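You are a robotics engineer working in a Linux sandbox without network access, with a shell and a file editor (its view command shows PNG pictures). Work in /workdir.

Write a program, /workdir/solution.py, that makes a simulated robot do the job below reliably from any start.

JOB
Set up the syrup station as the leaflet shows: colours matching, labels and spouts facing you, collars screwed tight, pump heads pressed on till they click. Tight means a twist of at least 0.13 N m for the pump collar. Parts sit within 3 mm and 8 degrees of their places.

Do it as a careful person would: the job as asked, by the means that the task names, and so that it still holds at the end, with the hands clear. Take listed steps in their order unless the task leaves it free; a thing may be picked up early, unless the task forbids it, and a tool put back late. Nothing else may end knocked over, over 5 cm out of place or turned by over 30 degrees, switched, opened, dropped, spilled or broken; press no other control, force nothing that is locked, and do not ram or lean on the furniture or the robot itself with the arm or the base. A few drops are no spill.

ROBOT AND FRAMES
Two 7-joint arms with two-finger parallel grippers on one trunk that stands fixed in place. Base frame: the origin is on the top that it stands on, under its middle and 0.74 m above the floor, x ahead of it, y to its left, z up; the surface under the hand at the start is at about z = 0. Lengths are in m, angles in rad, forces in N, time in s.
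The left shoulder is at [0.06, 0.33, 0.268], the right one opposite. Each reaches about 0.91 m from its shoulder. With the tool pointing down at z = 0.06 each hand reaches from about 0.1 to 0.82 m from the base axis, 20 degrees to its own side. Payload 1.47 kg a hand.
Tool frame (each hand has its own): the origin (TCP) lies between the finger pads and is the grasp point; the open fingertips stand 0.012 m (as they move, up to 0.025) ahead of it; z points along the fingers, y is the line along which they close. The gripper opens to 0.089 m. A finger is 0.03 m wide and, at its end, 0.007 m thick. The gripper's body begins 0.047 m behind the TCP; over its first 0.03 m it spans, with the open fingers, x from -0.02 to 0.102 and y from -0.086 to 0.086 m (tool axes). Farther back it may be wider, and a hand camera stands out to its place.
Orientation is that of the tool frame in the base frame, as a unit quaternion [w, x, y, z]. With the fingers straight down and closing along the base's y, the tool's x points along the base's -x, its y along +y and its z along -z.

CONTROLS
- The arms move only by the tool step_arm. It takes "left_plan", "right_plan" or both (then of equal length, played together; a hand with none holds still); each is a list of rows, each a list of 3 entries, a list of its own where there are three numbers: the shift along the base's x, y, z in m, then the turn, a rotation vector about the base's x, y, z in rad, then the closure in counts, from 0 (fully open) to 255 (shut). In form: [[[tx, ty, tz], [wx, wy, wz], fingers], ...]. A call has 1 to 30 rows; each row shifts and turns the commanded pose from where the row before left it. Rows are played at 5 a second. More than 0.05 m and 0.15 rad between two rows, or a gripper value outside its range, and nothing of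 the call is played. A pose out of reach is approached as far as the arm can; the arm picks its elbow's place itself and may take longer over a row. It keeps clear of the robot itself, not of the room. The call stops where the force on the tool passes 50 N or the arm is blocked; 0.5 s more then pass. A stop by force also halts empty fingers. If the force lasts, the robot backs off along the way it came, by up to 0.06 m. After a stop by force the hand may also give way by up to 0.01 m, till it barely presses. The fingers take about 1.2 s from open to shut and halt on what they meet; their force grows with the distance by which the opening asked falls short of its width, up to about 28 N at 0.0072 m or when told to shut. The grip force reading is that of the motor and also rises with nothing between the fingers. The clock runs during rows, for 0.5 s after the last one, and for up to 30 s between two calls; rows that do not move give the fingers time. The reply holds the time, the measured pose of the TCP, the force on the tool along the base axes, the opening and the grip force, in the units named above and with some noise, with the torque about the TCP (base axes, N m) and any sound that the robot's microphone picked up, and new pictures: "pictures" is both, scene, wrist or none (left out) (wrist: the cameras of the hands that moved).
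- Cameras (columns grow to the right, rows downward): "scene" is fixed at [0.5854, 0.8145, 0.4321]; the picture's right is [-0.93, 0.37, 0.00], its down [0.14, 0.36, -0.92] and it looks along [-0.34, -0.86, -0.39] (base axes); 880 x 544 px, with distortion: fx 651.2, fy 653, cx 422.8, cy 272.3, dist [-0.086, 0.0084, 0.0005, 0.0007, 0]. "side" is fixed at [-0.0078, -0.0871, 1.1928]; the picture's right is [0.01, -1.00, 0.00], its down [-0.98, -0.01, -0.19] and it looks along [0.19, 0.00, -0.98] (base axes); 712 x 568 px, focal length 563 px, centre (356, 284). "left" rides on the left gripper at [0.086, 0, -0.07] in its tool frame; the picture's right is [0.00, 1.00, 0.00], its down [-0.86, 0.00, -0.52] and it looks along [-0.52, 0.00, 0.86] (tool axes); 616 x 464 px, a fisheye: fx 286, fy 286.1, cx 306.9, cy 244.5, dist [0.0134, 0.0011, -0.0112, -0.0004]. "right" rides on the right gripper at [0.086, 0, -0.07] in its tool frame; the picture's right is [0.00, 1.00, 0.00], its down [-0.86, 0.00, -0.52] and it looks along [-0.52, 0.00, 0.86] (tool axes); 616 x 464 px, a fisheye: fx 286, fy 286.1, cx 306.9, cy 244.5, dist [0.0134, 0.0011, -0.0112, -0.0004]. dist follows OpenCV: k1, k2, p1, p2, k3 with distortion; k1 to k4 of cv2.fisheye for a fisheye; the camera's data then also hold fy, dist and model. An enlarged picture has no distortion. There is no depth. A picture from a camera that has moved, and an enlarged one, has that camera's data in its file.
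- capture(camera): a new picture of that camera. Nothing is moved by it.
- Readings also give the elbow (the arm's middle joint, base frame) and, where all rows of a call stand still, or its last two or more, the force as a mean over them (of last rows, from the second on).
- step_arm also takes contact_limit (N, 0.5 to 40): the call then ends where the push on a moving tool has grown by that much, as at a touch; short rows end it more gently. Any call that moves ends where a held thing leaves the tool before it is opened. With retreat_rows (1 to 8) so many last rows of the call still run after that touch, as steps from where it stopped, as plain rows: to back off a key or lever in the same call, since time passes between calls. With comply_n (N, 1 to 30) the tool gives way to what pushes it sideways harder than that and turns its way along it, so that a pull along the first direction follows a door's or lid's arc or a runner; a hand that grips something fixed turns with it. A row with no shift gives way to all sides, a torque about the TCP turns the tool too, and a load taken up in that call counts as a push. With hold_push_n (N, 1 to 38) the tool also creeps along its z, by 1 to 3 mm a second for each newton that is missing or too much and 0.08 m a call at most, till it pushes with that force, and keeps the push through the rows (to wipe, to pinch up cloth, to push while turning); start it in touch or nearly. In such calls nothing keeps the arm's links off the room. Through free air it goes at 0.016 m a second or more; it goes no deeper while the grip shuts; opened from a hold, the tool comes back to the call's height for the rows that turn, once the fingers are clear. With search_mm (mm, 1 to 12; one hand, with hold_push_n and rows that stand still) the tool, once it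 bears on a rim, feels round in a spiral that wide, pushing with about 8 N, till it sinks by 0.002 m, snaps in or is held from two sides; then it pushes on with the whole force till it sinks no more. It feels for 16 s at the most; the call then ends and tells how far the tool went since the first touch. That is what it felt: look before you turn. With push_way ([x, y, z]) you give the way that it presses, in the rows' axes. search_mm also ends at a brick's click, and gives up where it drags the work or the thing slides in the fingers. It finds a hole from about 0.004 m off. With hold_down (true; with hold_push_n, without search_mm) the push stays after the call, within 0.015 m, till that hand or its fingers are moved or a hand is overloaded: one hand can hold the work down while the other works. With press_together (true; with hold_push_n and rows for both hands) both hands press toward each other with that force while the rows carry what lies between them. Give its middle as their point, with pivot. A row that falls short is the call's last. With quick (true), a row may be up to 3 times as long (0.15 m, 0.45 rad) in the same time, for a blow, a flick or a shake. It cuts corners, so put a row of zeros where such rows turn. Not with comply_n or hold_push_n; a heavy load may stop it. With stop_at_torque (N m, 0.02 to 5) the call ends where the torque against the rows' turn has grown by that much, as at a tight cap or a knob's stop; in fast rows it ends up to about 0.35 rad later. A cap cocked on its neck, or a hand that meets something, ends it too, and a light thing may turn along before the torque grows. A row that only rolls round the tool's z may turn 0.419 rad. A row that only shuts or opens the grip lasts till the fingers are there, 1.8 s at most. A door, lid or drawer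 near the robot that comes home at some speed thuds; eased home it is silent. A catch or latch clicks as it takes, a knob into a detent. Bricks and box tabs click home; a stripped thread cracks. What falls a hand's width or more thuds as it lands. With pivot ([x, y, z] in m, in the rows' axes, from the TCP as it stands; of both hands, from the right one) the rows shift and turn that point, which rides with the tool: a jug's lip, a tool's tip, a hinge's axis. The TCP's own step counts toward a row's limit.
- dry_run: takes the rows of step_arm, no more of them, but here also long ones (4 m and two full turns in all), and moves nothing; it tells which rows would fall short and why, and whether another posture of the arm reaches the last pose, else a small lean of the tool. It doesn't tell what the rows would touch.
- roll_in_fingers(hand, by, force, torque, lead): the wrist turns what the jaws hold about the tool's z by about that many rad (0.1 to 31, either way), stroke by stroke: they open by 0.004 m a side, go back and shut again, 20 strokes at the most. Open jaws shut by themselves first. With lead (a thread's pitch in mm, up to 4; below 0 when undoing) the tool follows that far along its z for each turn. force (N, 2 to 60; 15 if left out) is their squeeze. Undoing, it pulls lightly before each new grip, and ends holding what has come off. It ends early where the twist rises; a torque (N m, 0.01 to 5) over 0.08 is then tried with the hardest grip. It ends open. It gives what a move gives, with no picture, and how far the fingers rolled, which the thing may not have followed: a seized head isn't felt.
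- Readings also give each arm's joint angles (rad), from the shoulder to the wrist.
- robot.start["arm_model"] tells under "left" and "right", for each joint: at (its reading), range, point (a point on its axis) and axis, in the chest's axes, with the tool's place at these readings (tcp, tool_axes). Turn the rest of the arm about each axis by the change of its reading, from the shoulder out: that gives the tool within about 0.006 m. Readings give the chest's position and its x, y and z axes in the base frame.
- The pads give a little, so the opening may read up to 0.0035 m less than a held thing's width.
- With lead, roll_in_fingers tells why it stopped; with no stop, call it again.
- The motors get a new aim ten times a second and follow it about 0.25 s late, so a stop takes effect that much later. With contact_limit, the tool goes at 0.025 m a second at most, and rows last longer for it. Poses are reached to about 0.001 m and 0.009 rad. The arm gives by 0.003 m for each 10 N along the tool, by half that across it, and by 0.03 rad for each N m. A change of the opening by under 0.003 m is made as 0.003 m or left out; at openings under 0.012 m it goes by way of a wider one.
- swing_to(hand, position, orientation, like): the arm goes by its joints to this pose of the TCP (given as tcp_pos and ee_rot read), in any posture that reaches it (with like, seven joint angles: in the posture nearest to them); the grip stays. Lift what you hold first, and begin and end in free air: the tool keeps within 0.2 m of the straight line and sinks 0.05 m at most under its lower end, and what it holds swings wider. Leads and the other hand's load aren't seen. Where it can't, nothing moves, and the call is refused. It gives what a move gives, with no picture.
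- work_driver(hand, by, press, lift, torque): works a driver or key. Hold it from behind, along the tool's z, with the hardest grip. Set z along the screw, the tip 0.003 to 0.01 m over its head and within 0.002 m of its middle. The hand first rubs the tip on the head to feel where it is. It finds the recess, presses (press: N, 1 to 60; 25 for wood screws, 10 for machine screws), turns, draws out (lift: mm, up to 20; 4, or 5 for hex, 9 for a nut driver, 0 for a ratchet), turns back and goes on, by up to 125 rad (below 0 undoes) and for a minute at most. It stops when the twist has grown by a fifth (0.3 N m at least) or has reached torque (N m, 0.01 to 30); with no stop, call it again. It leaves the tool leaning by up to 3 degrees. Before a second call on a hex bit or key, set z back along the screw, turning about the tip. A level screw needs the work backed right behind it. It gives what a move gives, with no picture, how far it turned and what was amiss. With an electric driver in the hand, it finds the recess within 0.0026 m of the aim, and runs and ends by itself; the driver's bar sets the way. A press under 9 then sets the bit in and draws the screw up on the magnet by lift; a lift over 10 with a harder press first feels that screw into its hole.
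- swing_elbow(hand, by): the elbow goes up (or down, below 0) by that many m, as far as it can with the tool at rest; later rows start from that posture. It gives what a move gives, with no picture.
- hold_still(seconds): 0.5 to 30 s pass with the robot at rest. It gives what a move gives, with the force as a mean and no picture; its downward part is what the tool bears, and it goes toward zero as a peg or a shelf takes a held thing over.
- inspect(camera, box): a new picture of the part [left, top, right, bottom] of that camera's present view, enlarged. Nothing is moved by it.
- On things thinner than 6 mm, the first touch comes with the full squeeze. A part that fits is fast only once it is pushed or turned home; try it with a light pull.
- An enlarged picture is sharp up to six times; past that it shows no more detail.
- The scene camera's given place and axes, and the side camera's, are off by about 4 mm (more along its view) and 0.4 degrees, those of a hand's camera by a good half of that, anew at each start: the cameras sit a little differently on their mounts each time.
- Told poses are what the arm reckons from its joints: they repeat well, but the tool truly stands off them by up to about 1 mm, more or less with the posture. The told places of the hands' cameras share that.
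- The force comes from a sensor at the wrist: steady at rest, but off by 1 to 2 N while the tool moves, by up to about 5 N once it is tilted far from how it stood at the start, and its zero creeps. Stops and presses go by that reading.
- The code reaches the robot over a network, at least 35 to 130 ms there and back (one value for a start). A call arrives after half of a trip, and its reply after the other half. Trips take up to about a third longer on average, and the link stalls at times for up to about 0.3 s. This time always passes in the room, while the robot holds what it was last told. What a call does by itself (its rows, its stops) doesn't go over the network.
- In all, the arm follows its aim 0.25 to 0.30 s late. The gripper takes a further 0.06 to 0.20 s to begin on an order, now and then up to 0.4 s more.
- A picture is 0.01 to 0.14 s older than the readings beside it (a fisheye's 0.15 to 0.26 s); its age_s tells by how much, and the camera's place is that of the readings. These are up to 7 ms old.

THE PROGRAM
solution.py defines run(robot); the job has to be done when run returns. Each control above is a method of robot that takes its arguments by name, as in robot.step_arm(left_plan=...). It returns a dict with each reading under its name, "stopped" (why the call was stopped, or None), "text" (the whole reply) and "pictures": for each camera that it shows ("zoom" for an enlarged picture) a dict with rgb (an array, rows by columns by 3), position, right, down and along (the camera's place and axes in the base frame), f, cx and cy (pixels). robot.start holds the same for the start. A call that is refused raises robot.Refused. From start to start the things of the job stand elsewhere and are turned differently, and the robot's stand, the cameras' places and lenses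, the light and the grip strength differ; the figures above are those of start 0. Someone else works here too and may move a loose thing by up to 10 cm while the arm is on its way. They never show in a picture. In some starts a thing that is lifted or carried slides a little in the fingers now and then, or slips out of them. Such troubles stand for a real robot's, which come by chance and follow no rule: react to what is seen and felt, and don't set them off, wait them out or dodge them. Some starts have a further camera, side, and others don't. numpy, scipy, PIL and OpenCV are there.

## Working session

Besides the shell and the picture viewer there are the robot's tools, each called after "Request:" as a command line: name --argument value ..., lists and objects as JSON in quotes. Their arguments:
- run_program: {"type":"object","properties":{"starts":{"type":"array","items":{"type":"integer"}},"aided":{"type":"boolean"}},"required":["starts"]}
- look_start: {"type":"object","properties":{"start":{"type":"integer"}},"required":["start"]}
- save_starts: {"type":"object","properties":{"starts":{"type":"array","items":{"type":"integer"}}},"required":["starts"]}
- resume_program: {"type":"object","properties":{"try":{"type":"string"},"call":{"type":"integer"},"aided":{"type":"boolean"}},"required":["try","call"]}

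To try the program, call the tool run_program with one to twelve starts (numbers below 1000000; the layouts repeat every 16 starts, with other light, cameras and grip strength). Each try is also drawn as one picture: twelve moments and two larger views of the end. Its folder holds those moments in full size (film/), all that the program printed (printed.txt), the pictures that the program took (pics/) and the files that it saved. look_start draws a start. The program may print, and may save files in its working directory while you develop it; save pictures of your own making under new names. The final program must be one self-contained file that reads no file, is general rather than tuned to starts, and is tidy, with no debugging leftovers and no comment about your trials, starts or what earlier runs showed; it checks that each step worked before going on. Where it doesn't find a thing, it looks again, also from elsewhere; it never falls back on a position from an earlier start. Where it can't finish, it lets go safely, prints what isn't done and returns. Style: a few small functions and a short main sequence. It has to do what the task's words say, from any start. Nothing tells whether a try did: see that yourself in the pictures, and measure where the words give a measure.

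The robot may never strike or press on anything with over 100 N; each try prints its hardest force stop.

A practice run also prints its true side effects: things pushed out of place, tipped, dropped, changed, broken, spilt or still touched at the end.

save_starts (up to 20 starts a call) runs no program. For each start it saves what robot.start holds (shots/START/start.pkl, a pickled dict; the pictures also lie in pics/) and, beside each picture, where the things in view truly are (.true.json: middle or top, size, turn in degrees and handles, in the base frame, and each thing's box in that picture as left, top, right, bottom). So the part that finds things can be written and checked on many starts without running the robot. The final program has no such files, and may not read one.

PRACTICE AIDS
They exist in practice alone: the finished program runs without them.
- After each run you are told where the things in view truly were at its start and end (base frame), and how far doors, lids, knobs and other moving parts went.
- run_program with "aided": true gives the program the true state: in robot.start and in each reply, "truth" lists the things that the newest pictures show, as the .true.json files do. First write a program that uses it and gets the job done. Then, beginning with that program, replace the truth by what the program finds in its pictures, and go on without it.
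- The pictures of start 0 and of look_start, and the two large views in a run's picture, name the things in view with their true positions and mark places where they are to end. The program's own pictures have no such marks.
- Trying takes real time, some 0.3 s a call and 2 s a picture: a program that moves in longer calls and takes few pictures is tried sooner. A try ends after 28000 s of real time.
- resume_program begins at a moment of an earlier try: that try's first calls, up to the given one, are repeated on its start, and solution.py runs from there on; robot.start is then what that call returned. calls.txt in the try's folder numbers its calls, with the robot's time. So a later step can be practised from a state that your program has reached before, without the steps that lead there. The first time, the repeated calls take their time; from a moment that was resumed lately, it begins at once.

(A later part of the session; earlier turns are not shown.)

```bash
. /workdir/dev/env; cd /workdir; cat src/1_*.py src/2_*.py src/3_*.py
```

```text
"""Sets up the syrup station: pan, grate, bottles, pumps, collars and heads, in the leaflet's order.

Poses are 4 x 4 matrices in the base frame. A part's own frame has its origin under its middle and,
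once it is in its place, the rack's axes: x to the back, y to the left, z up.
"""
from collections import namedtuple
from contextlib import suppress
from functools import cache, cached_property
from itertools import islice, pairwise, product

import cv2
import numpy as np
from scipy.ndimage import gaussian_filter, maximum_filter
from scipy.sparse.csgraph import dijkstra
from scipy.spatial import ConvexHull
from scipy.spatial.transform import Rotation


class Failed(Exception):
    """A step did not work, but may be tried again."""


class Stuck(Exception):
    """The job can't be finished."""


# ---------------------------------------------------------------- geometry

FAR = 0.045  # a gap that needs no closer look


def pose(x=0.0, y=0.0, z=0.0, yaw=0.0, pitch=0.0, roll=0.0):
    T = np.eye(4)
    if yaw or pitch or roll:
        T[:3, :3] = Rotation.from_euler("ZYX", [yaw, pitch, roll]).as_matrix()
    T[:3, 3] = x, y, z
    return T


def nudge(step):
    """The pose that shifts by step[:3] and turns by the rotation vector step[3:]."""
    T = np.eye(4)
    T[:3, :3] = Rotation.from_rotvec(step[3:]).as_matrix()
    T[:3, 3] = step[:3]
    return T


def downward(x, y, z, yaw, pitch=0.0):
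    """A tool pose with the fingers down and the camera looking along yaw; pitch tips the fingers that way."""
    return pose(x, y, z, yaw, np.pi - pitch)


def raised(T, height):
    return pose(z=height) @ T


def heading(T):
    return np.arctan2(T[1, 0], T[0, 0])


def apply(T, points):
    return points @ np.swapaxes(T[..., :3, :3], -1, -2) + T[..., None, :3, 3]


inverse = np.linalg.inv
norm = np.linalg.norm


def misfit(A, B, distance, angle):
    """Whether two poses lie further apart than this."""
    return norm(A[:3, 3] - B[:3, 3]) > distance or Rotation.from_matrix(A[:3, :3].T @ B[:3, :3]).magnitude() > angle


class Solid:
    """A box between two corners (mm) with its upright edges rounded off. Its profile gives heights and insets there."""

    def __init__(self, low, high, radius=0, at=np.eye(4), profile=None):
        self.low, self.high, self.radius, self.at = np.array(low, float), np.array(high, float), radius, at
        self.profile = profile or [(low[2], 0), (high[2], 0)]
        self.half = (self.high - self.low) / 2000
        self.frame = at @ pose(*(self.low + self.high) / 2000)
        self.bounds = self.frame[:3, 3] + np.outer([-1, 1], np.abs(self.frame[:3, :3]) @ self.half)

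    def moved(self, T):
        return Solid(self.low, self.high, self.radius, T @ self.at, self.profile)

    def grown(self, margin):
        return Solid(self.low - margin, self.high + margin, self.radius, self.at)

    def local(self, points):
        return (points - self.frame[:3, 3]) @ self.frame[:3, :3]

    def distance(self, points):
        radius = self.radius / 1000
        x, y, z = np.moveaxis(np.abs(self.local(points)) - self.half + [radius, radius, 0], -1, 0)
        side = np.hypot(np.maximum(x, 0), np.maximum(y, 0)) + np.minimum(np.maximum(x, y), 0) - radius
        return np.hypot(np.maximum(side, 0), np.maximum(z, 0)) + np.minimum(np.maximum(side, z), 0)

    def hides(self, points, eye):
        """Which of the points lie in or behind it, seen from the eye."""
        start = self.local(eye)
        ray = self.local(points) - start + 1e-12
        a, b = (-self.half - start) / ray, (self.half - start) / ray
        enter, leave = np.minimum(a, b).max(-1), np.maximum(a, b).min(-1)
        return (enter < leave) & (enter < 1) & (leave > 0)

    def ring(self, height, inset=0):
        """Points round it at this height (mm), anticlockwise and this far in from its sides."""
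        radius = max(self.radius - inset, 0.01) / 1000
        angles = np.pi / 2 * (np.arange(4)[:, None] + np.linspace(0.02, 0.98, 12 if self.radius else 1)).ravel()
        ways = np.c_[np.cos(angles), np.sin(angles)]
        flat = np.sign(ways) * (self.half[:2] - inset / 1000 - radius) + radius * ways
        return apply(self.frame, np.c_[flat, np.full(len(flat), (height - self.low[2]) / 1000 - self.half[2])])

    def corners(self):
        return np.vstack([self.ring(*level) for level in self.profile])

    def skin(self, spacing=0.012):
        """Points spread over its surface."""
        axes = [np.linspace(-h, h, int(np.ceil(2 * h / spacing)) + 1) for h in self.half]
        grid = np.array(list(product(*axes)))
        grid = grid[np.isclose(np.abs(grid), self.half).any(1)]
        core = np.clip(grid[:, :2], self.radius / 1000 - self.half[:2], self.half[:2] - self.radius / 1000)
        bulge = grid[:, :2] - core
        grid[:, :2] = core + bulge * np.minimum(1, self.radius / 1000 / (norm(bulge, axis=1, keepdims=True) + 1e-12))
        return apply(self.frame, grid)


def block(x, y, bottom, top, radius=0, at=np.eye(4), profile=None):
    return Solid((-x, -y, bottom), (x, y, top), radius, at, profile)


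def cylinder(radius, bottom, top, at=np.eye(4), bevel=0):
    return block(radius, radius, bottom, top, radius, at, [(bottom, 0), (top - bevel, 0), (top, bevel)])


def gaps(clouds, solids, radii=0.0):
    """How far each cloud of points (or balls) keeps from each solid: a row for each cloud, FAR at most."""
    low, high = clouds.min(1) - np.max(radii) - FAR, clouds.max(1) + np.max(radii) + FAR
    bounds = np.array([solid.bounds for solid in solids])
    near = ((low[:, None] < bounds[:, 1]) & (high[:, None] > bounds[:, 0])).all(2)
    table = np.full(near.shape, FAR)
    for column in np.flatnonzero(near.any(0)):
        table[near[:, column], column] = (solids[column].distance(clouds[near[:, column]]) - radii).min(1)
    return np.minimum(table, FAR)


def gap(points, solids):
    """The distance from each point to the nearest solid."""
    return np.min([solid.distance(points) for solid in solids], 0)


# ---------------------------------------------------------------- arms

OPEN = 0.0888
SHOULDERS = {"left": np.array([0.06, 0.33]), "right": np.array([0.06, -0.33])}
MAST = [cylinder(48, 0, 90), Solid((-90, -28, 88), (78, 28, 115)), cylinder(20, 0, 900, pose(z=0.1, pitch=-0.25))]
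COLUMNS = [cylinder(*size, pose(*at)) for at in SHOULDERS.values() for size in ((64, 0, 9), (50, 0, 170), (62, 170, 330))]
PLUGS = [Solid((-95, -30, 0), (-40, 30, 60), 10, pose(*at)) for at in SHOULDERS.values()]
TRUNK = MAST + COLUMNS + PLUGS
# The robot keeps its hands this far from its columns.
BARRED = [solid.moved(pose(*at)) for at in SHOULDERS.values()
          for solid in (Solid((-92, -62, 0), (81, 62, 112), 62), cylinder(69, 112, 170), cylinder(76, 170, 330))]
# Balls that cover an arm: the joint that each lies by, two joint axes, how far it lies along these, and its radius (mm).
BALLS = np.array([(1, 1, 2, *ball) for ball in ((65, 0, 60), (70, 60, 55), (55, 120, 55), (0, 160, 60), (0, 230, 55))]
                 + [(3, 3, 4, *ball) for ball in ((0, 0, 80), (-65, 0, 55))]
                 + [(5, 3, 4, *ball) for ball in ((-65, -290, 55), (-45, -240, 55), (0, -230, 55), (0, -175, 50))]
                 + [(5, 5, 4, *ball) for ball in ((-35, -125, 45), (-75, -70, 40), (-70, 0, 48), (0, 0, 52))]
                 + [(6, 5, 6, *ball) for ball in ((0, -115, 52), (0, -60, 48), (0, -10, 44))])


def fingertip(width):
    """How far the fingertips stand ahead of the TCP at this opening."""
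    return np.interp(width, [0, 0.028, 0.052, 0.07, OPEN], [0.025, 0.0245, 0.022, 0.018, 0.012])


def hand_solids(width):
    """The gripper in the tool frame: four finger pieces, then linkage, body and camera."""
    w, tip = width * 500, fingertip(width) * 1000
    fingers = [Solid((-15, min(s * w, s * (w + thick)), tip - back), (15, max(s * w, s * (w + thick)), tip - front))
               for s in (-1, 1) for thick, back, front in ((7, 12.5, 0), (12.5, 52, 12.5))]
    links = [Solid((-12, min(s * w, s * (w + 28)), tip - 68), (12, max(s * w, s * (w + 28)), tip - 52)) for s in (-1, 1)]
    return fingers + links + [Solid((-8, -55 - 0.7 * w, tip - 100), (8, 55 + 0.7 * w, tip - 68)),
                              Solid((-29, -52, -150), (29, 52, -47), 15), Solid((-60, -20, -135), (-29, 20, -88)),
                              Solid((29, -6, -140), (72, 6, -100)), Solid((72, -17, -107), (110, 17, -58))]


@cache
def hand_skin(width):
    return np.vstack([solid.skin(0.006 if index < 4 else 0.015) for index, solid in enumerate(hand_solids(width))])


class Arm:
    """One arm: its kinematics and its moves."""

    def __init__(self, robot, side):
        self.robot, self.side = robot, side
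        model = {key: np.array(value) for key, value in robot.start["arm_model"][side].items()}
        self.zero, self.limits, self.axes = model["at"], model["range"], model["axis"]
        self.limits[5, 0] = 0  # the wrist is never bent backwards
        self.points = model["point"] + robot.start["chest position"]
        self.home = np.eye(4)
        self.home[:3] = np.c_[model["tool_axes"].T, model["tcp"] + robot.start["chest position"]]
        self.twists = np.zeros((7, 4, 4))
        self.twists[:, :3, :3] = np.cross(np.eye(3), self.axes[:, None])
        self.twists[:, :3, 3] = np.cross(self.points, self.axes)
        self.closure, self.way_out = 0, None
        self.load, self.rest, self.patience = None, None, 0  # what it holds, how that lay, and the setbacks it may have
        self.grasp = self.first_grasp = None  # the pose of the load in the tool frame: now, and when it was taken
        self.read(robot.start)
        self.aim = self.tool
        self.lens = robot.start["pictures"][side]
        self.mount = inverse(self.tool) @ camera_pose(self.lens)
        self.mount_error = np.eye(4)

    def forward(self, joints):
        """Tool poses, joint places and joint axes for rows of joint angles."""
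        T, places, axes = np.tile(np.eye(4), (len(joints), 1, 1)), [], []
        for twist, point, axis, angle in zip(self.twists, self.points, self.axes, (joints - self.zero).T):
            places.append(T[:, :3, :3] @ point + T[:, :3, 3])
            axes.append(T[:, :3, :3] @ axis)
            angle = angle[:, None, None]
            T = T @ (np.eye(4) + np.sin(angle) * twist + (1 - np.cos(angle)) * (twist @ twist))
        return T @ self.home, np.stack(places, 1), np.stack(axes, 1)

    def posture(self, tools, swivel):
        """Rough joint angles for these tool poses, with the elbow up and swung aside by the swivel."""
        joints = np.tile([0, 0, swivel, 1.9, 0, 1.2, 0], (len(tools), 1))
        x, y = (tools[:, :2, 3] - SHOULDERS[self.side]).T
        joints[:, 0] = np.arctan2(y, x) * np.sign(self.axes[0, 2]) - swivel
        turn = inverse(self.forward(joints)[0]) @ tools
        roll = np.arctan2(turn[:, 1, 0] - turn[:, 0, 1], turn[:, 0, 0] + turn[:, 1, 1])
        joints[:, 6] = roll * np.sign(self.axes[6] @ self.home[:3, 2])
        return joints

    def solve(self, tools, joints):
        """Joint angles for tool poses, near the given ones, and how far they keep from their ends (-1: out of reach)."""
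        joints = joints.copy()
        for _ in range(20):
            T, places, axes = self.forward(joints)
            error = np.c_[tools[:, :3, 3] - T[:, :3, 3], 0.15 * np.cross(T[:, :3, :3], tools[:, :3, :3], axis=1).sum(2)]
            J = np.concatenate([np.cross(axes, T[:, None, :3, 3] - places), 0.3 * axes], 2)
            J[:, 2] = 0
            step = (J @ np.linalg.solve(J.swapaxes(1, 2) @ J + 1e-4 * np.eye(6), error[..., None]))[..., 0]
            joints += step / np.maximum(1, np.abs(step).max(1, keepdims=True) / 0.4)
        joints[:, 6] = (joints[:, 6] + np.pi) % (2 * np.pi) - np.pi
        slack = np.minimum(joints - self.limits[:, 0], self.limits[:, 1] - joints)
        slack[:, 3] = np.minimum(slack[:, 3], joints[:, 3] - 0.55)  # the elbow is straight a little below this
        return joints, np.where(norm(error, axis=1) < 3e-4, slack.min(1), -1)

    def balls(self, joints):
        """The centres of the balls that cover the links, for rows of joint angles."""
        _, places, axes = self.forward(joints)
        joint, across, along = BALLS[:, :3].T
        shifts = BALLS[:, 3:4] * axes[:, across] + BALLS[:, 4:5] * axes[:, along]
        return places[:, joint] + np.sign(self.axes[0, 2]) * shifts / 1000

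    def links(self, joints, margin=0):
        return [block(radius, radius, -radius, radius, radius, pose(*point))
                for point, radius in zip(self.balls(joints[None])[0], BALLS[:, 5] + margin)]

    def body(self, joints, margin=0):
        tool = self.forward(joints[None])[0][0]
        return [solid.moved(tool).grown(margin / 2) for solid in hand_solids(self.width)] + self.links(joints, margin)

    def link_gaps(self, joints, obstacles):
        """How far the links keep from each obstacle, for rows of joint angles."""
        return gaps(self.balls(joints)[:, 4:], obstacles, BALLS[4:, 5] / 1000)

    def gaps(self, joints, skin, obstacles):
        """How far the links and these points on the tool keep from each obstacle, for rows of joint angles."""
        return np.minimum(gaps(apply(self.forward(joints)[0], skin), obstacles), self.link_gaps(joints, obstacles))

    def read(self, reply):
        self.tool = np.eye(4)
        self.tool[:3, :3] = Rotation.from_quat(np.roll(reply[f"{self.side}_ee_rot"], -1)).as_matrix()
        self.tool[:3, 3] = reply[f"{self.side}_tcp_pos"]
        self.joints = np.array(reply[f"{self.side}_joint angles"])
        self.width = reply[f"{self.side}_gripper_width"]
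        self.force = np.array(reply[f"{self.side}_contact_force"])
        if self.load:
            self.load.pose = self.tool @ self.grasp
        return reply

    def rows_between(self, start, target, step):
        shift = target[:3, 3] - start[:3, 3]
        spin = Rotation.from_matrix(target[:3, :3] @ start[:3, :3].T).as_rotvec()
        count = max(1, int(np.ceil(max(norm(shift), norm(spin) / 4) / step)))
        return [[(shift / count).tolist(), (spin / count).tolist(), self.closure]] * count

    def play(self, rows, **options):
        return self.read(self.robot.step_arm(**{f"{self.side}_plan": rows}, **options))

    def move(self, target, step=0.03, **options):
        """Goes straight to the pose, step metres a row. Tells whether it got there."""
        rows = self.rows_between(self.aim, target, step)
        for first in range(0, len(rows), 30):
            reply = self.play(rows[first:first + 30], **options)
            if reply["stopped"] or "out of reach" in reply["text"]:
                self.aim = self.tool
                return False
        self.aim = target
        return True

    def swing(self, joints):
        target = self.forward(joints[None])[0][0]
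        reply = self.read(self.robot.swing_to(
            hand=self.side, position=target[:3, 3].tolist(), like=joints.tolist(),
            orientation=np.roll(Rotation.from_matrix(target[:3, :3]).as_quat(), 1).tolist()))
        self.aim = self.tool if reply["stopped"] else target
        if reply["stopped"]:
            raise Failed(f"the {self.side} arm was stopped on its way: {reply['stopped']}")

    def jaws(self, width):
        self.closure = int(np.clip(round(255 * (1 - width / OPEN)), 0, 255))
        self.play([[[0, 0, 0], [0, 0, 0], self.closure]])

    def push(self, force, rows=1, **options):
        """Creeps down till the tool bears with this force."""
        reply = self.play([[[0, 0, 0], [0, 0, 0], self.closure]] * rows, hold_push_n=force, push_way=[0, 0, -1], **options)
        self.aim = self.tool
        return reply

    def settle(self):
        self.read(self.robot.hold_still(seconds=0.5))


# ---------------------------------------------------------------- the things of the job

COLOURS = ("red", "green", "yellow")
POCKETS = [pose(0.0353, y, 0.010) for y in (0.088, 0, -0.088)]
RECESS = pose(-0.044, 0, 0.010)
HOLDERS = [pose(0.0655, y, 0.100) for y in (0.075, 0, -0.075)]
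SHAPES = {
    "rack": [block(78, 140, 0, 16), Solid((-8, -140, 0), (78, 140, 42))],
    "stand": [block(87.5, 110, 0, 10), Solid((47, -110, 10), (84, 110, 100))]
    + [cylinder(3, 10, 19, pose(-0.031, y)) for y in (-0.075, 0, 0.075)],
    "leaflet": [block(1, 210, 8, 306, at=pose(-0.101, pitch=0.524)),
                Solid((-50, -210, 0), (97, 210, 85)), Solid((2, -210, 0), (70, 210, 175))],
    "pan": [block(26, 120, 0, 2)] + [block(1.4, 120, 0, 15.7, at=pose(x)) for x in (-0.0245, 0.0245)]
    + [block(26, 1.4, 0, 15.7, at=pose(y=y)) for y in (-0.1185, 0.1185)],
    "grate": [block(22, 116, 15, 20)] + [block(2, 116, 0, 20, at=pose(x)) for x in (-0.02, 0.02)],
    "bottle": [block(28, 28, 0, 103.5, 8, profile=[(0, 2), (2.5, 0), (86, 0), (92, 2), (103.5, 14.5)]), cylinder(13.3, 103.5, 122)],
    "pump": [cylinder(13.5, 0, 4), cylinder(9, 4, 18), cylinder(6.2, 18, 29), cylinder(4.5, 29, 39, bevel=1.3),
             cylinder(8.3, -39, 0), cylinder(3, -88, -39)],
    "collar": [cylinder(17.75, 0, 17, bevel=2.2)],
    "head": [cylinder(14, 14, 27, bevel=2), cylinder(7.5, 0, 14), cylinder(3.5, 12, 48, pose(z=0.0198, pitch=-np.pi / 2)),
             cylinder(3.5, 0, 12.5, pose(-0.048, 0, 0.0198, pitch=-2.39))],
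}
OUTLINED = {"rack": 2, "stand": 2, "leaflet": 1, "pan": 0, "grate": 0, "bottle": 1, "pump": 6, "collar": 1, "head": 4}
HOLE = np.diag([1.0, -1, 1, 1])  # turns a rim inside out
UNDER = pose(roll=np.pi)  # puts a rim on the underside
RIMS = {
    "rack": [block(29.1, 29.1, 0, 32, at=pocket) for pocket in POCKETS] + [block(27, 121.6, 0, 6, at=RECESS), SHAPES["rack"][1]],
    "pan": [block(25.8, 119.8, 0, 15.7, 3), block(25.8, 119.8, -1, 0, 3, UNDER)],
    "grate": [block(22, 116, 0, 20), block(22, 116, -1, 0, at=UNDER)]
    + [block(18, 4, 0, 20, at=pose(y=y) @ HOLE) for y in (-0.106, -0.092, 0.092, 0.106)],
    "bottle": [cylinder(13.5, 0, 122), cylinder(9.2, 0, 122)] * 2,  # the lip counts double: the glass has faint edges
    "pump": SHAPES["pump"][:4],
    "collar": [cylinder(9.7, 0, 17), cylinder(14.5, -1, 0, UNDER)],
    "head": [cylinder(12, 0, 27), cylinder(7.5, -1, 0, UNDER), cylinder(4.5, -1, 0, UNDER)],
}
ROUND, TRAYS = ("pump", "collar"), ("pan", "grate")
SYMMETRY = {"pan": 2, "grate": 2, "bottle": 4, "pump": 12, "collar": 12}
TONES = {"rack": "wood", "stand": "wood", "leaflet": "white", "pan": "cool", "grate": "cool", "pump": "white", "collar": "dark"}

# A hold: the part's width, the openings before and after, the fingertips' height on the part, the hand's turns,
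# the places on it (ahead of and aside from its middle), and how far above its final place the part is let go.
Hold = namedtuple("Hold", "width opening release tips yaws places spare", defaults=(range(0, 360, 30), [(0, 0)], 0))
ABOUT_MIDDLE = [(0, 0), (-0.008, 0), (0.008, 0)]
ALONG = (-0.018, -0.045, -0.075, 0.03, 0.07)  # behind a tray's middle, the camera has its near end in view
HOLDS = {
    "pan": Hold(0.003, 0.024, 0.016, 0.0055, (90, 270), list(product(ALONG, (-0.0245, 0.0245))), 0.0055),
    "grate": Hold(0.044, 0.0525, 0.049, 0.009, (90, 270), list(product(ALONG, [0])), 0.0105),
    "bottle": Hold(0.056, 0.078, 0.064, 0.066, (0, 90, 180, 270)),
    "pump": Hold(0.018, 0.036, 0.028, 0.006),
    "collar": Hold(0.0355, 0.054, 0.045, 0.0035, range(0, 360, 15), ABOUT_MIDDLE, 0.005),
    "head": Hold(0.028, 0.046, 0.038, 0.014, (0, 180, 15, 165, 195, 345, 30, 150, 210, 330), ABOUT_MIDDLE, 0.0095),
}
# A way to rest: the part's pose over a point on the table, and the hold from above. Apart from the upright one,
# these holds leave room for the other hand to take the part over.
Rest = namedtuple("Rest", "pose hold")
OFF_MIDDLE = (90, 270), [(ahead, 0) for ahead in (-0.025, 0.025, -0.06, 0.06)]
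TUMBLED = {
    "pan": [Rest(pose(z=0.0157) @ UNDER, Hold(0.052, 0.07, 0.066, 0.0035, *OFF_MIDDLE))],
    "grate": [Rest(pose(z=0.02) @ UNDER, Hold(0.044, 0.062, 0.058, 0.005, *OFF_MIDDLE))],
    "bottle": [Rest(pose(-0.046, 0, 0.028, pitch=np.pi / 2), Hold(0.056, 0.078, 0.07, 0.018, (0, 180)))],
    "pump": [Rest(pose(0.02, 0, 0.0135, pitch=1.45), Hold(0.0166, 0.036, 0.03, 0.0035, (0, 180)))],
    "collar": [Rest(pose(z=0.017) @ UNDER, Hold(0.0355, 0.054, 0.05, 0.005, places=ABOUT_MIDDLE)),
               Rest(pose(-0.0085, 0, 0.01775, pitch=np.pi / 2), Hold(0.0355, 0.054, 0.05, 0.008, (0, 180)))],
    "head": [Rest(pose(z=0.027) @ UNDER, Hold(0.015, 0.034, 0.03, 0.0175, places=ABOUT_MIDDLE))]
    + [Rest(pose(0.034, 0.0198 * np.sin(side * roll), z, 0, pitch, side * roll), Hold(0.007, 0.028, 0.022, 0.003, (0, 180)))
       for z, pitch, roll in ((0.007, -0.145, 1.166), (0.014, -0.19, np.pi / 2)) for side in (1, -1)],
}
RESTS = {kind: [Rest(np.eye(4), HOLDS.get(kind)), *TUMBLED.get(kind, ())] for kind in SHAPES}
FACES = [0, np.pi / 2, np.pi, -np.pi / 2]


class Thing:
    """A thing of the job. A part belongs at the pose seat in the frame of its base."""

    def __init__(self, kind, base=None, seat=None, colour=None):
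        self.kind, self.base, self.seat, self.colour = kind, base, seat, colour
        self.tone = colour or TONES[kind]
        self.pose, self.found, self.placed, self.done, self.setbacks = None, False, False, False, 0
        self.share = 0  # how much of its outline was found when it was last measured
        self.upset = False  # whether it may have fallen over
        self.faces = {}  # while a bottle's label is not known: for the turn of each face, the evidence that it bears it

    def __str__(self):
        return f"{self.colour} {self.kind}" if self.colour else self.kind

    def solids(self):
        return [] if self.pose is None else [solid.moved(self.pose) for solid in SHAPES[self.kind]]

    def skin(self):
        return apply(self.pose, skin_of(self.kind))

    def goal(self):
        return pose(*(self.base.pose @ self.seat)[:3, 3], heading(self.bases()[-1].pose))

    def loose(self):
        """Its pose when it is in its place, but not yet made fast."""
        return raised(self.goal(), {"collar": 0.005, "head": 0.0045}.get(self.kind, 0))

    def bases(self):
        return [self.base, *self.base.bases()] if self.base else []

    def landmark(self):
        """The thing that is measured to tell where this one is: for a tray in its place, the rack."""
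        return self.bases()[-1] if self.placed and self.kind in TRAYS else self

    def is_seat(self, T):
        """Whether the pose T lies at the part's place, however it is turned."""
        offset = T[:3, 3] - self.goal()[:3, 3] if self.base and self.base.found else np.ones(3)
        return norm(offset[:2]) < 0.012 and abs(offset[2]) < 0.012 and upright(T)

    def sits(self):
        """Whether the part is in its place and turned as it should be."""
        askew = min(abs(heading(inverse(self.goal() @ turn) @ self.pose)) for turn in turns(self.kind))
        return self.placed and (askew < 0.1 or self.kind in ROUND)


def upright(T):
    return T[2, 2] > 0.7


def lying(T):
    return abs(T[2, 2]) < 0.5


def rest_of(kind, T):
    return max(RESTS[kind], key=lambda rest: rest.pose[2, :3] @ T[2, :3])


@cache
def skin_of(kind):
    return np.vstack([solid.skin() for solid in SHAPES[kind]])


def tray_ends(kind, points):
    """Which of these points of a part lie at the one end and which at the other, if it is a tray."""
    return (np.outer([1, -1], points[:, 1]) > 0.112) & (kind in TRAYS)


def turns(kind):
    """The turns about its upright axis that leave a part the same."""
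    count = 1 if kind == "bottle" else SYMMETRY.get(kind, 1)
    return [pose(yaw=yaw) for yaw in np.arange(count) * 2 * np.pi / count]
```

```bash
. /workdir/dev/env; cd /workdir; cat src/4_*.py src/5_*.py
```

```text
# ---------------------------------------------------------------- pictures

def camera_pose(picture):
    T = np.eye(4)
    T[:3] = np.array([picture[key] for key in ("right", "down", "along", "position")]).T
    return T


class View:
    """A picture of a hand's camera, the camera's pose, and the solids that block its sight."""

    def __init__(self, picture, camera, blinds, mount=None):
        self.picture, self.camera, self.blinds, self.tones = picture, camera, blinds, {}
        self.mount = camera if mount is None else mount
        self.eye = camera[:3, 3]
        self.size = np.array(picture["rgb"].shape[1::-1])

    def project(self, points):
        lens, local = self.picture, (points - self.eye) @ self.camera[:3, :3]
        if lens.get("model") == "fisheye":
            reach = np.hypot(local[..., :1], local[..., 1:2]) + 1e-9
            angle = np.arctan2(reach, local[..., 2:])
            flat = local[..., :2] / reach * angle * np.polyval([*lens["dist"][::-1], 1], np.minimum(angle, 1.2) ** 2)
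        else:
            flat = local[..., :2] / np.maximum(local[..., 2:], 1e-3)
        return flat * [lens["f"], lens.get("fy", lens["f"])] + [lens["cx"], lens["cy"]]

    def shows(self, points, others=()):
        """Which points lie inside the picture with nothing known in front of them."""
        pixels, rays = self.project(points), (points - self.eye) / norm(points - self.eye, axis=-1, keepdims=True)
        seen = ((pixels > 3) & (pixels < self.size - 3)).all(-1) & (rays @ self.mount[:3, 2] > 0.52)
        for solid in [*self.blinds, *others]:
            centre = solid.frame[:3, 3] - self.eye
            near = seen & ((rays @ centre) ** 2 > centre @ centre - solid.half @ solid.half)
            if near.any():
                seen[near] = ~solid.hides(points[near], self.eye)
        return seen

    @cached_property
    def rgb(self):
        return cv2.GaussianBlur(self.picture["rgb"].astype(np.float32), (0, 0), 0.8)

    def tone(self, name):
        if name not in self.tones:
            self.tones[name] = likeness(self.rgb, name)
        return self.tones[name]


def likeness(rgb, tone):
    """How much each pixel looks like this tone; 0.3 and more above the surroundings is a clear likeness."""
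    red, green, blue = np.moveaxis(np.log(rgb + 8), 2, 0)
    warm, sallow = red - green - 0.18, green - blue - 0.19
    if tone == "cool":
        return 2 * np.clip(blue - red, -0.6, 0)
    hues = {"red": warm - sallow, "green": np.minimum(-warm, sallow - warm), "yellow": sallow - 2 * np.abs(warm)}
    coloured = np.clip(np.max(list(hues.values()), 0) - 0.15, 0, 0.3)
    if tone == "wood":
        return np.clip(2.5 * (warm + sallow), 0, 0.7) * (1 - coloured / 0.3)
    if tone == "dark":
        return -np.maximum(red, green) - 2 * coloured
    return 1.5 * blue - 0.5 * red if tone == "white" else np.clip(hues[tone] - 0.1, 0, 0.6)


def sample(image, pixels):
    return cv2.remap(image, (pixels - 0.5).astype(np.float32), None, cv2.INTER_LINEAR, borderMode=cv2.BORDER_REPLICATE)


def spots(scene, view, thing, rest):
    """Poses on the table at which the picture has the tone and shape of a thing that rests this way, the best first."""
    solids, skin = [solid.moved(rest) for solid in SHAPES[thing.kind]], apply(rest, skin_of(thing.kind))
    size, height = norm(skin[:, :2], axis=1).max(), skin[:, 2].max()
    cell = np.clip(size / 20, 0.003, 0.01)
    square = lambda half: np.stack(np.meshgrid(*[cell * np.arange(-int(half / cell), int(half / cell) + 1)] * 2, 0), -1)[:, :, 0]
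    table, patch = square(0.5) + view.eye * [1, 1, 0], square(size + 5 * cell)
    table[..., 2] = scene.ground(thing, table)
    layers, tone, others = {}, view.tone("dark" if thing.kind == "grate" else thing.tone), scene.cover(thing)
    for level in (0.1 * height, 0.8 * height):
        points = table + [0, 0, level]
        seen = view.shows(points, others) & (norm(table - view.eye, axis=2) < 0.66 + size)
        layers[level] = np.float32(np.dstack([seen * sample(tone, view.project(points)), seen]))
    yaws, contrasts = np.arange(0, 2 * np.pi / (SYMMETRY.get(thing.kind, 1) if upright(rest) else 1) - 0.1, 0.2), []
    for yaw in yaws:
        gaps = {level: gap(apply(pose(z=level, yaw=-yaw), patch), solids) / cell for level in layers}
        means = []
        for low, high in ((-np.inf, 0.3), (1, 4)):
            kernels = {level: np.float32((low < gaps[level]) & (gaps[level] < high)) for level in layers}
            sums = sum(cv2.filter2D(layers[level], -1, kernels[level], borderType=cv2.BORDER_CONSTANT) for level in layers)
            shown = sums[..., 1] / sum(kernel.sum() for kernel in kernels.values())
            means.append((sums[..., 0] / (sums[..., 1] + 1e-3), shown))
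        (inside, shown), (around, shown_around) = means
        contrasts.append((inside - around) * (shown > 0.6) * (shown_around > 0.35) * np.sqrt(np.abs(shown)))
    best, turn = np.max(contrasts, 0), np.argmax(contrasts, 0)
    peaks = np.argwhere((best == maximum_filter(best, int(min(size, 0.035) / cell) + 5)) & (best > 0.05))
    return [pose(*table[i, j], yaws[turn[i, j]]) @ rest for i, j in sorted(peaks, key=lambda peak: -best[tuple(peak)])]


def trace(polygon, eye, spacing):
    """Points round a closed polygon, evenly spaced as seen from the eye, and its direction at each."""
    sides, rays = np.roll(polygon, -1, 0) - polygon, polygon - eye
    lengths = norm(np.cross(sides, rays), axis=1) / norm(rays, axis=1) + 1e-12
    stops = np.arange(spacing / 2, lengths.sum(), spacing)
    side = np.searchsorted(np.cumsum(lengths), stops)
    ways = sides[side] / lengths[side, None]
    return polygon[side] + ways * (stops - np.cumsum(lengths)[side] + lengths[side])[:, None], ways


def outline(view, kind, T, others):
    """Points on the lines that a thing at pose T shows, their pixels and normals, and how much each counts without the tone."""
    solids = [solid.moved(T) for solid in SHAPES[kind]]
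    spacing = max(norm(solids[0].half) / 30, 0.001)
    flatten = lambda points: (local := (points - view.eye) @ view.camera[:3, :3])[:, :2] / np.maximum(local[:, 2:], 0.01)
    clouds = [solid.corners() for solid in solids[:OUTLINED[kind]]]
    hulls = [ConvexHull(flatten(cloud), qhull_options="QJ") for cloud in clouds]
    lines = []
    for cloud, hull in zip(clouds, hulls):
        points, ways = trace(cloud[hull.vertices], view.eye, spacing)
        free = view.shows(points, solids[OUTLINED[kind]:] if kind == "bottle" else ())
        for other in hulls:
            free &= other is hull or (np.c_[flatten(points), free] @ other.equations.T).max(1) > -1e-4
        lines.append((points[free], ways[free], np.full(free.sum(), float(kind == "pump"))))
    for rim in RIMS.get(kind, ()):
        points, ways = trace(rim.moved(T).ring(*rim.profile[-1])[::-1], view.eye, spacing)
        free = view.shows(points + 0.001 * (up := (T @ rim.at)[:3, 2]), solids) & ((view.eye - points) @ up > 0)
        lines.append((points[free], ways[free], np.full(free.sum(), np.inf if hulls else 0.4)))
    points, ways, credit = (np.concatenate(column) for column in zip(*lines))
    seen = view.shows(points, others)
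    pixels = view.project(points[seen])
    normals = (view.project((points + 1e-4 * ways)[seen]) - pixels)[:, ::-1] * [1, -1]
    return apply(inverse(T), points[seen]), pixels, normals / (norm(normals, axis=1, keepdims=True) + 1e-12), credit[seen]


def edge_strength(view, tone, pixels, normals, credit, span):
    """How clear an edge, with the tone on its inner side, lies at each half pixel across the outline."""
    probes = pixels[:, None] + np.arange(-span - 3, span + 3.1, 0.5)[:, None] * normals[:, None]
    rgb, tone = sample(view.rgb, probes), sample(view.tone(tone), probes)
    change = norm(rgb[:, 8:-4] - rgb[:, 4:-8], axis=2) / (norm(rgb[:, 8:-4] + rgb[:, 4:-8], axis=2) / 2 + 20)
    return np.sqrt(change) * np.clip(credit[:, None] + (tone[:, :-12] - tone[:, 12:]) / 0.25, 0, 1)


def search(strength, slopes, scale):
    """The step that brings the most points onto edges, by rounds of ever closer random guesses."""
    random, middle = np.random.default_rng(0), strength.shape[1] // 2
    steps = np.zeros((1, len(slopes)))
    for size in np.geomspace(1, 0.04, 6):
        steps = random.choice(steps, 1500) + scale * size * random.normal(size=(1500, len(slopes)))
        blurred = gaussian_filter(np.clip(strength - 0.15, 0, 0.25), (0, 1 + size * middle / 12))
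        score = blurred[np.arange(len(blurred)), np.clip(middle + 2 * steps @ slopes, 0, 2 * middle).round().astype(int)].mean(1)
        steps = steps[np.argsort(0.004 * (steps ** 2).sum(1) - score / (score.max() + 1e-9))[:30]]
    return steps[0]


def nearest_edges(strength):
    """The offset (pixels) of the edge that each point most likely belongs to, and how clear that edge is."""
    offsets, rows = (np.arange(strength.shape[1]) - strength.shape[1] // 2) / 2, np.arange(len(strength))
    peaks = (strength >= maximum_filter(strength, (1, 5))) * strength
    best = (peaks * np.exp(-(offsets / offsets[-1]) ** 2))[:, 1:-1].argmax(1) + 1
    before, at, after = (strength[rows, best + k] for k in (-1, 0, 1))
    shift = np.clip((after - before) / (2 * at - before - after + 1e-6), -1, 1) / 4
    return offsets[best] + shift, np.clip((peaks[rows, best] - 0.15) / 0.15, 0, 1)


def fit(views, thing, start, freedom, others=(), pivot=None, slop=np.zeros(6)):
    """Moves a thing from its start pose till its outline lies on the pictures' edges.

    freedom is the scatter of its pose along and about the pivot's axes, slop that of the camera on its mount.
    Gives the pose, the share of its outline in view that was found, and the correction of the mount.
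    """
    pivot = pose(*start[:3, 3]) if pivot is None else pivot
    scatter, state = np.r_[freedom, slop], np.zeros(12)
    near = max(1.0, 0.0007 * views[0].picture["f"] / norm(start[:3, 3] - views[0].eye))

    def posed(state, view):
        shift = view.mount @ inverse(nudge((state * scatter)[6:])) @ inverse(view.mount)
        return shift @ pivot @ nudge((state * scatter)[:6]) @ inverse(pivot) @ start

    def across(view):
        points, pixels, normals, credit = outline(view, thing.kind, posed(state, view), others)
        moved = np.array([view.project(apply(posed(state + 1e-3 * unit, view), points)) for unit in np.eye(12)])
        return pixels, normals, credit, ((moved - pixels) * normals).sum(2) / 1e-3, points

    for scale, tolerance in ((1, 0), (0.25, 0), (0, 1.5 * near), (0, near), (0, 0.7 * near)):
        lines = [across(view) for view in views]
        slopes = np.hstack([line[3] for line in lines])
        if slopes.shape[1] < 12:
            return start, 0.0, np.eye(4)
        span = np.ceil(3 * scale * norm(slopes, axis=0).max() + 2 * tolerance + 1)
        strength = np.vstack([edge_strength(view, thing.tone, *line[:3], span) for view, line in zip(views, lines) if len(line[0])])
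        if scale:
            state += search(strength, slopes, scale)
            continue
        (offsets, clear), step = nearest_edges(strength), np.zeros(12)
        for _ in range(4):
            weights = clear / (1 + ((offsets - step @ slopes) / tolerance) ** 2) ** 2 / tolerance ** 2 / 4
            step = np.linalg.solve(slopes * weights @ slopes.T + np.eye(12), slopes * weights @ offsets - state)
        state += step
    ends = tray_ends(thing.kind, np.vstack([line[4] for line in lines])).any(0)  # these tell where it lies lengthwise
    share = np.average(clear * (np.abs(offsets - step @ slopes) < near), weights=1 + 3 * ends)
    return pivot @ nudge((state * scatter)[:6]) @ inverse(pivot) @ start, share, nudge((state * scatter)[6:])


# ---------------------------------------------------------------- the room and the ways through it

TABLE = block(2000, 2000, -200, 0)
WALLS = [Solid((430, -2000, 0), (900, 2000, 2000)), Solid((-1400, -2000, 0), (-900, 2000, 2000)),
         Solid((-2000, 870, 0), (900, 1400, 2000)), Solid((-2000, -1400, 0), (900, -870, 2000))]
WORK_AREA = Solid((-370, -600, -1000), (330, 600, 1000))
VIEW_HEIGHT = 0.36
CHANCE = np.random.default_rng(0)
BERTH = 25  # the extra room (mm) that one arm gives to the links of the other


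class Scene:
    """What is known of the room: the two arms and the things of the job."""

    def __init__(self, robot):
        self.robot = robot
        self.arms = [Arm(robot, side) for side in SHOULDERS]
        self.rack, self.stand, self.leaflet = Thing("rack"), Thing("stand"), Thing("leaflet")
        pan = Thing("pan", self.rack, RECESS)
        self.grate = Thing("grate", pan, pose(z=0.004))
        bottles = [Thing("bottle", self.rack, pocket, colour) for pocket, colour in zip(POCKETS, COLOURS)]
        self.pumps = [Thing("pump", bottle, pose(z=0.122)) for bottle in bottles]
        collars = [Thing("collar", pump, pose(z=-0.01)) for pump in self.pumps]
        heads = [Thing("head", collar, pose(z=0.0375), colour) for collar, colour in zip(collars, COLOURS)]
        self.steps = [[pan], [self.grate], bottles, self.pumps, collars, heads]
        self.things = [self.rack, self.stand, self.leaflet, *bottles, self.grate, pan, *self.pumps, *heads, *collars]
        self.active = min(self.arms, key=lambda arm: abs(arm.tool[1, 3]))
        self.tried, self.parked = [], {}

    def other(self, arm):
        return self.arms[arm is self.arms[0]]

    def holder(self, thing):
        return next((arm for arm in self.arms if arm.load is thing), None)

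    def update(self, thing, T):
        """Notes where a thing is. What stands in it goes along."""
        shift = None if thing.pose is None else T @ inverse(thing.pose)
        thing.pose, thing.found = T, True
        for rider in self.things:
            if rider.base is thing and rider.placed:
                self.update(rider, shift @ rider.pose)
        if thing is self.rack and shift is None:
            self.parked = {self.other(arm): arm.body(berths(self, arm)[0], BERTH) for arm in self.arms}
        if thing is self.stand:
            for pump, holder in zip(self.pumps, HOLDERS):
                if shift is None or pump.found and upright(pump.pose) and not pump.placed and not self.holder(pump):
                    self.update(pump, T @ holder if shift is None else shift @ pump.pose)

    def doubt(self, thing):
        """Notes that a thing is not where it was thought to be. If it has its place in the rack, that may have moved."""
        (self.rack if thing.placed else thing).found = False

    def solids(self, but=()):
        return [solid for thing in self.things if thing.found and thing not in but for solid in thing.solids()]

    def cover(self, *but):
        """The solids that may hide a thing."""
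        return [solid for solid in self.solids(but) if solid.frame[2, 3] > 0.006]

    def ground(self, thing, points):
        """The height at which a thing would lie at these points: a small part may be on the stand, or have fallen on the rack."""
        supports = self.stand.solids()[:1]
        if thing.upset:
            supports = self.stand.solids()[:2] + self.rack.solids() + (self.grate.solids() if self.grate.placed else [])
        tops = [solid.bounds[1, 2] * (solid.distance(points * [1, 1, 0] + solid.frame[:3, 3] * [0, 0, 1]) < 0.003)
                for solid in supports if thing.kind in (*ROUND, "head")]
        return np.max([0 * points[..., 2], *tops], 0)

    def fixtures(self):
        """The table, the robot's trunk, and the bounds that the arms keep within: narrow ones till the rack is found."""
        frames = [pose(0.2, y) for y in (-0.25, 0.25)] if self.rack.pose is None else [self.rack.pose]
        return [TABLE, *BARRED, *MAST, *PLUGS, *(wall.moved(frame) for frame in frames for wall in WALLS)]

    def partner(self, arm, margin=0):
        """The solids of the other arm as it stands."""
        return self.other(arm).body(self.other(arm).joints, margin)

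    def free_height(self):
        """The height above which nothing on the table is in the way, apart from the leaflet."""
        tops = [thing.skin()[:, 2].max() for thing in self.things if thing.placed]
        return max([0.14, *tops]) + 0.025


def sag(load):
    """How far a load's end may hang down between the jaws."""
    return 0.04 if load and load.kind in TRAYS else 0


def outer_skin(arm):
    """Points on the hand and on what it holds, in the tool frame."""
    held = [apply(arm.grasp, skin_of(arm.load.kind))] if arm.load else []
    return np.vstack([hand_skin(round(arm.width, 3))] + held)


def waypoints(arm, goal, count=500):
    """Postures to pass through on the way to the goal: raised, drawn in and rolled by chance, with the load upright."""
    seeds = arm.joints + np.clip(CHANCE.uniform(-0.4, 1.4, (count, 1)), 0, 1) * (goal - arm.joints)
    seeds[:, 6] = CHANCE.choice([*np.linspace(-2.6, 2.6, 12), *[arm.joints[6], goal[6]] * 8], count)
    tools = arm.forward(seeds)[0]
    held, last = (arm.grasp, arm.forward(goal[None])[0][0] @ arm.grasp) if arm.load else (np.eye(4), UNDER)
    tools[:, :3, :3] = Rotation.from_rotvec(np.cross((tools @ held)[:, :3, 2], last[:3, 2])).as_matrix() @ tools[:, :3, :3]
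    reach = tools[:, :2, 3] - SHOULDERS[arm.side]
    radius = 0.17 + 0.6 * CHANCE.random((count, 1)) ** 2
    tools[:, :2, 3] -= reach * np.maximum(0, 1 - radius / norm(reach, axis=1, keepdims=True))
    tools[:, 2, 3] = CHANCE.uniform(0.22, 0.64, count)
    joints, slack = arm.solve(tools, seeds)
    return joints[slack > 0.1]


def subdivide(start, end, step):
    return np.linspace(start, end, int(np.abs((end - start) * [1, 1, 1, 1, 1, 1, 0.4]).max() / step) + 2)[1:]


def free_postures(scene, arm, goal):
    """A test of which rows of joint angles keep clear of everything and tip no bottle, as far as the ends of the way do."""
    level = scene.free_height() + sag(arm.load) - 0.025 if scene.leaflet.found else 0.27
    obstacles = [block(2000, 2000, 0, 1000 * level), *scene.fixtures(), *scene.solids([arm.load]), *scene.partner(arm, BERTH)]
    skin, ends = outer_skin(arm)[::3], np.array([arm.joints, goal])
    here, there = arm.gaps(ends, skin, obstacles)
    there[1:] = np.maximum(there[1:], 0.005)
    margins = np.minimum(np.minimum(here, there), 0.025) - 0.005
    lean = lambda joints: (arm.forward(joints)[0] @ arm.grasp)[:, 2, 2] if arm.load and arm.load.kind == "bottle" else np.ones(1)
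    lowest = lean(ends).min() - 0.07
    return lambda joints: (arm.gaps(joints, skin, obstacles) > margins).all(1) & (lean(joints) > lowest)


def routes(arm, goal, free):
    """Lists of joint angles that lead to the goal by free stretches, the shortest first."""
    def passable(start, end):
        samples = subdivide(start, end, 0.04)
        return all(free(part).all() for part in (samples[::-8], samples))

    if not free(goal[None]).all():
        return
    if passable(arm.joints, goal):
        yield [arm.joints, goal]
    stops = waypoints(arm, goal)
    stops = np.vstack([arm.joints, goal, stops[free(stops)]])
    lengths = norm((stops[:, None] - stops) * [3, 3, 1, 3, 1, 1, 1], axis=2) ** 1.3 + 4
    lengths[0, 1] = np.inf
    known = cache(lambda a, b: passable(stops[a], stops[b]))
    for _ in range(1200):
        before, way = dijkstra(lengths, indices=0, return_predecessors=True)[1], [1]
        if before[1] < 0:
            return
        while way[0]:
            way.insert(0, before[way[0]])
        if not (blocked := [edge for edge in pairwise(way) if not known(*edge)]):
            yield stops[way]
        for a, b in blocked or pairwise(way):
            lengths[a, b] = lengths[b, a] = np.inf
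            lengths[a] += 0.3
            lengths[:, b] += 0.3


def travel(scene, arm, goal):
    """Takes the arm through free air to these joint angles. Tells whether it found a way."""
    for refusals in range(3):
        way = next(islice(routes(arm, goal, free_postures(scene, arm, goal)), refusals, None), None)
        if way is None:
            break
        with suppress(scene.robot.Refused):
            for joints in np.vstack([subdivide(start, end, 1.3) for start, end in pairwise(way)]):
                arm.swing(joints)
            return True
    return False


def berths(scene, arm):
    """Joint angles that hold the hand high and out of the way, the furthest turned aside first."""
    postures = np.array([[-angle, 0.2, 0, 0.75, 0, 2.2, roll] for angle in np.radians([165, 130, 90, 60, 30, 0, -30])
                         for roll in sorted((1.9, -1.9), key=lambda roll: abs(roll - arm.joints[6]))])
    return postures[arm.gaps(postures, hand_skin(OPEN)[::5], scene.fixtures()).min(1) > 0.025]


def park(scene, arm):
    if not any(norm(joints - arm.joints) < 0.3 or travel(scene, arm, joints) for joints in berths(scene, arm)):
        raise Failed(f"the {arm.side} arm can't make room")


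def take_turn(scene, arm, joints):
    """Parks the other arm and takes this one to these joint angles. Tells whether it found a way."""
    park(scene, scene.other(arm))
    scene.active = arm
    return travel(scene, arm, joints)
```

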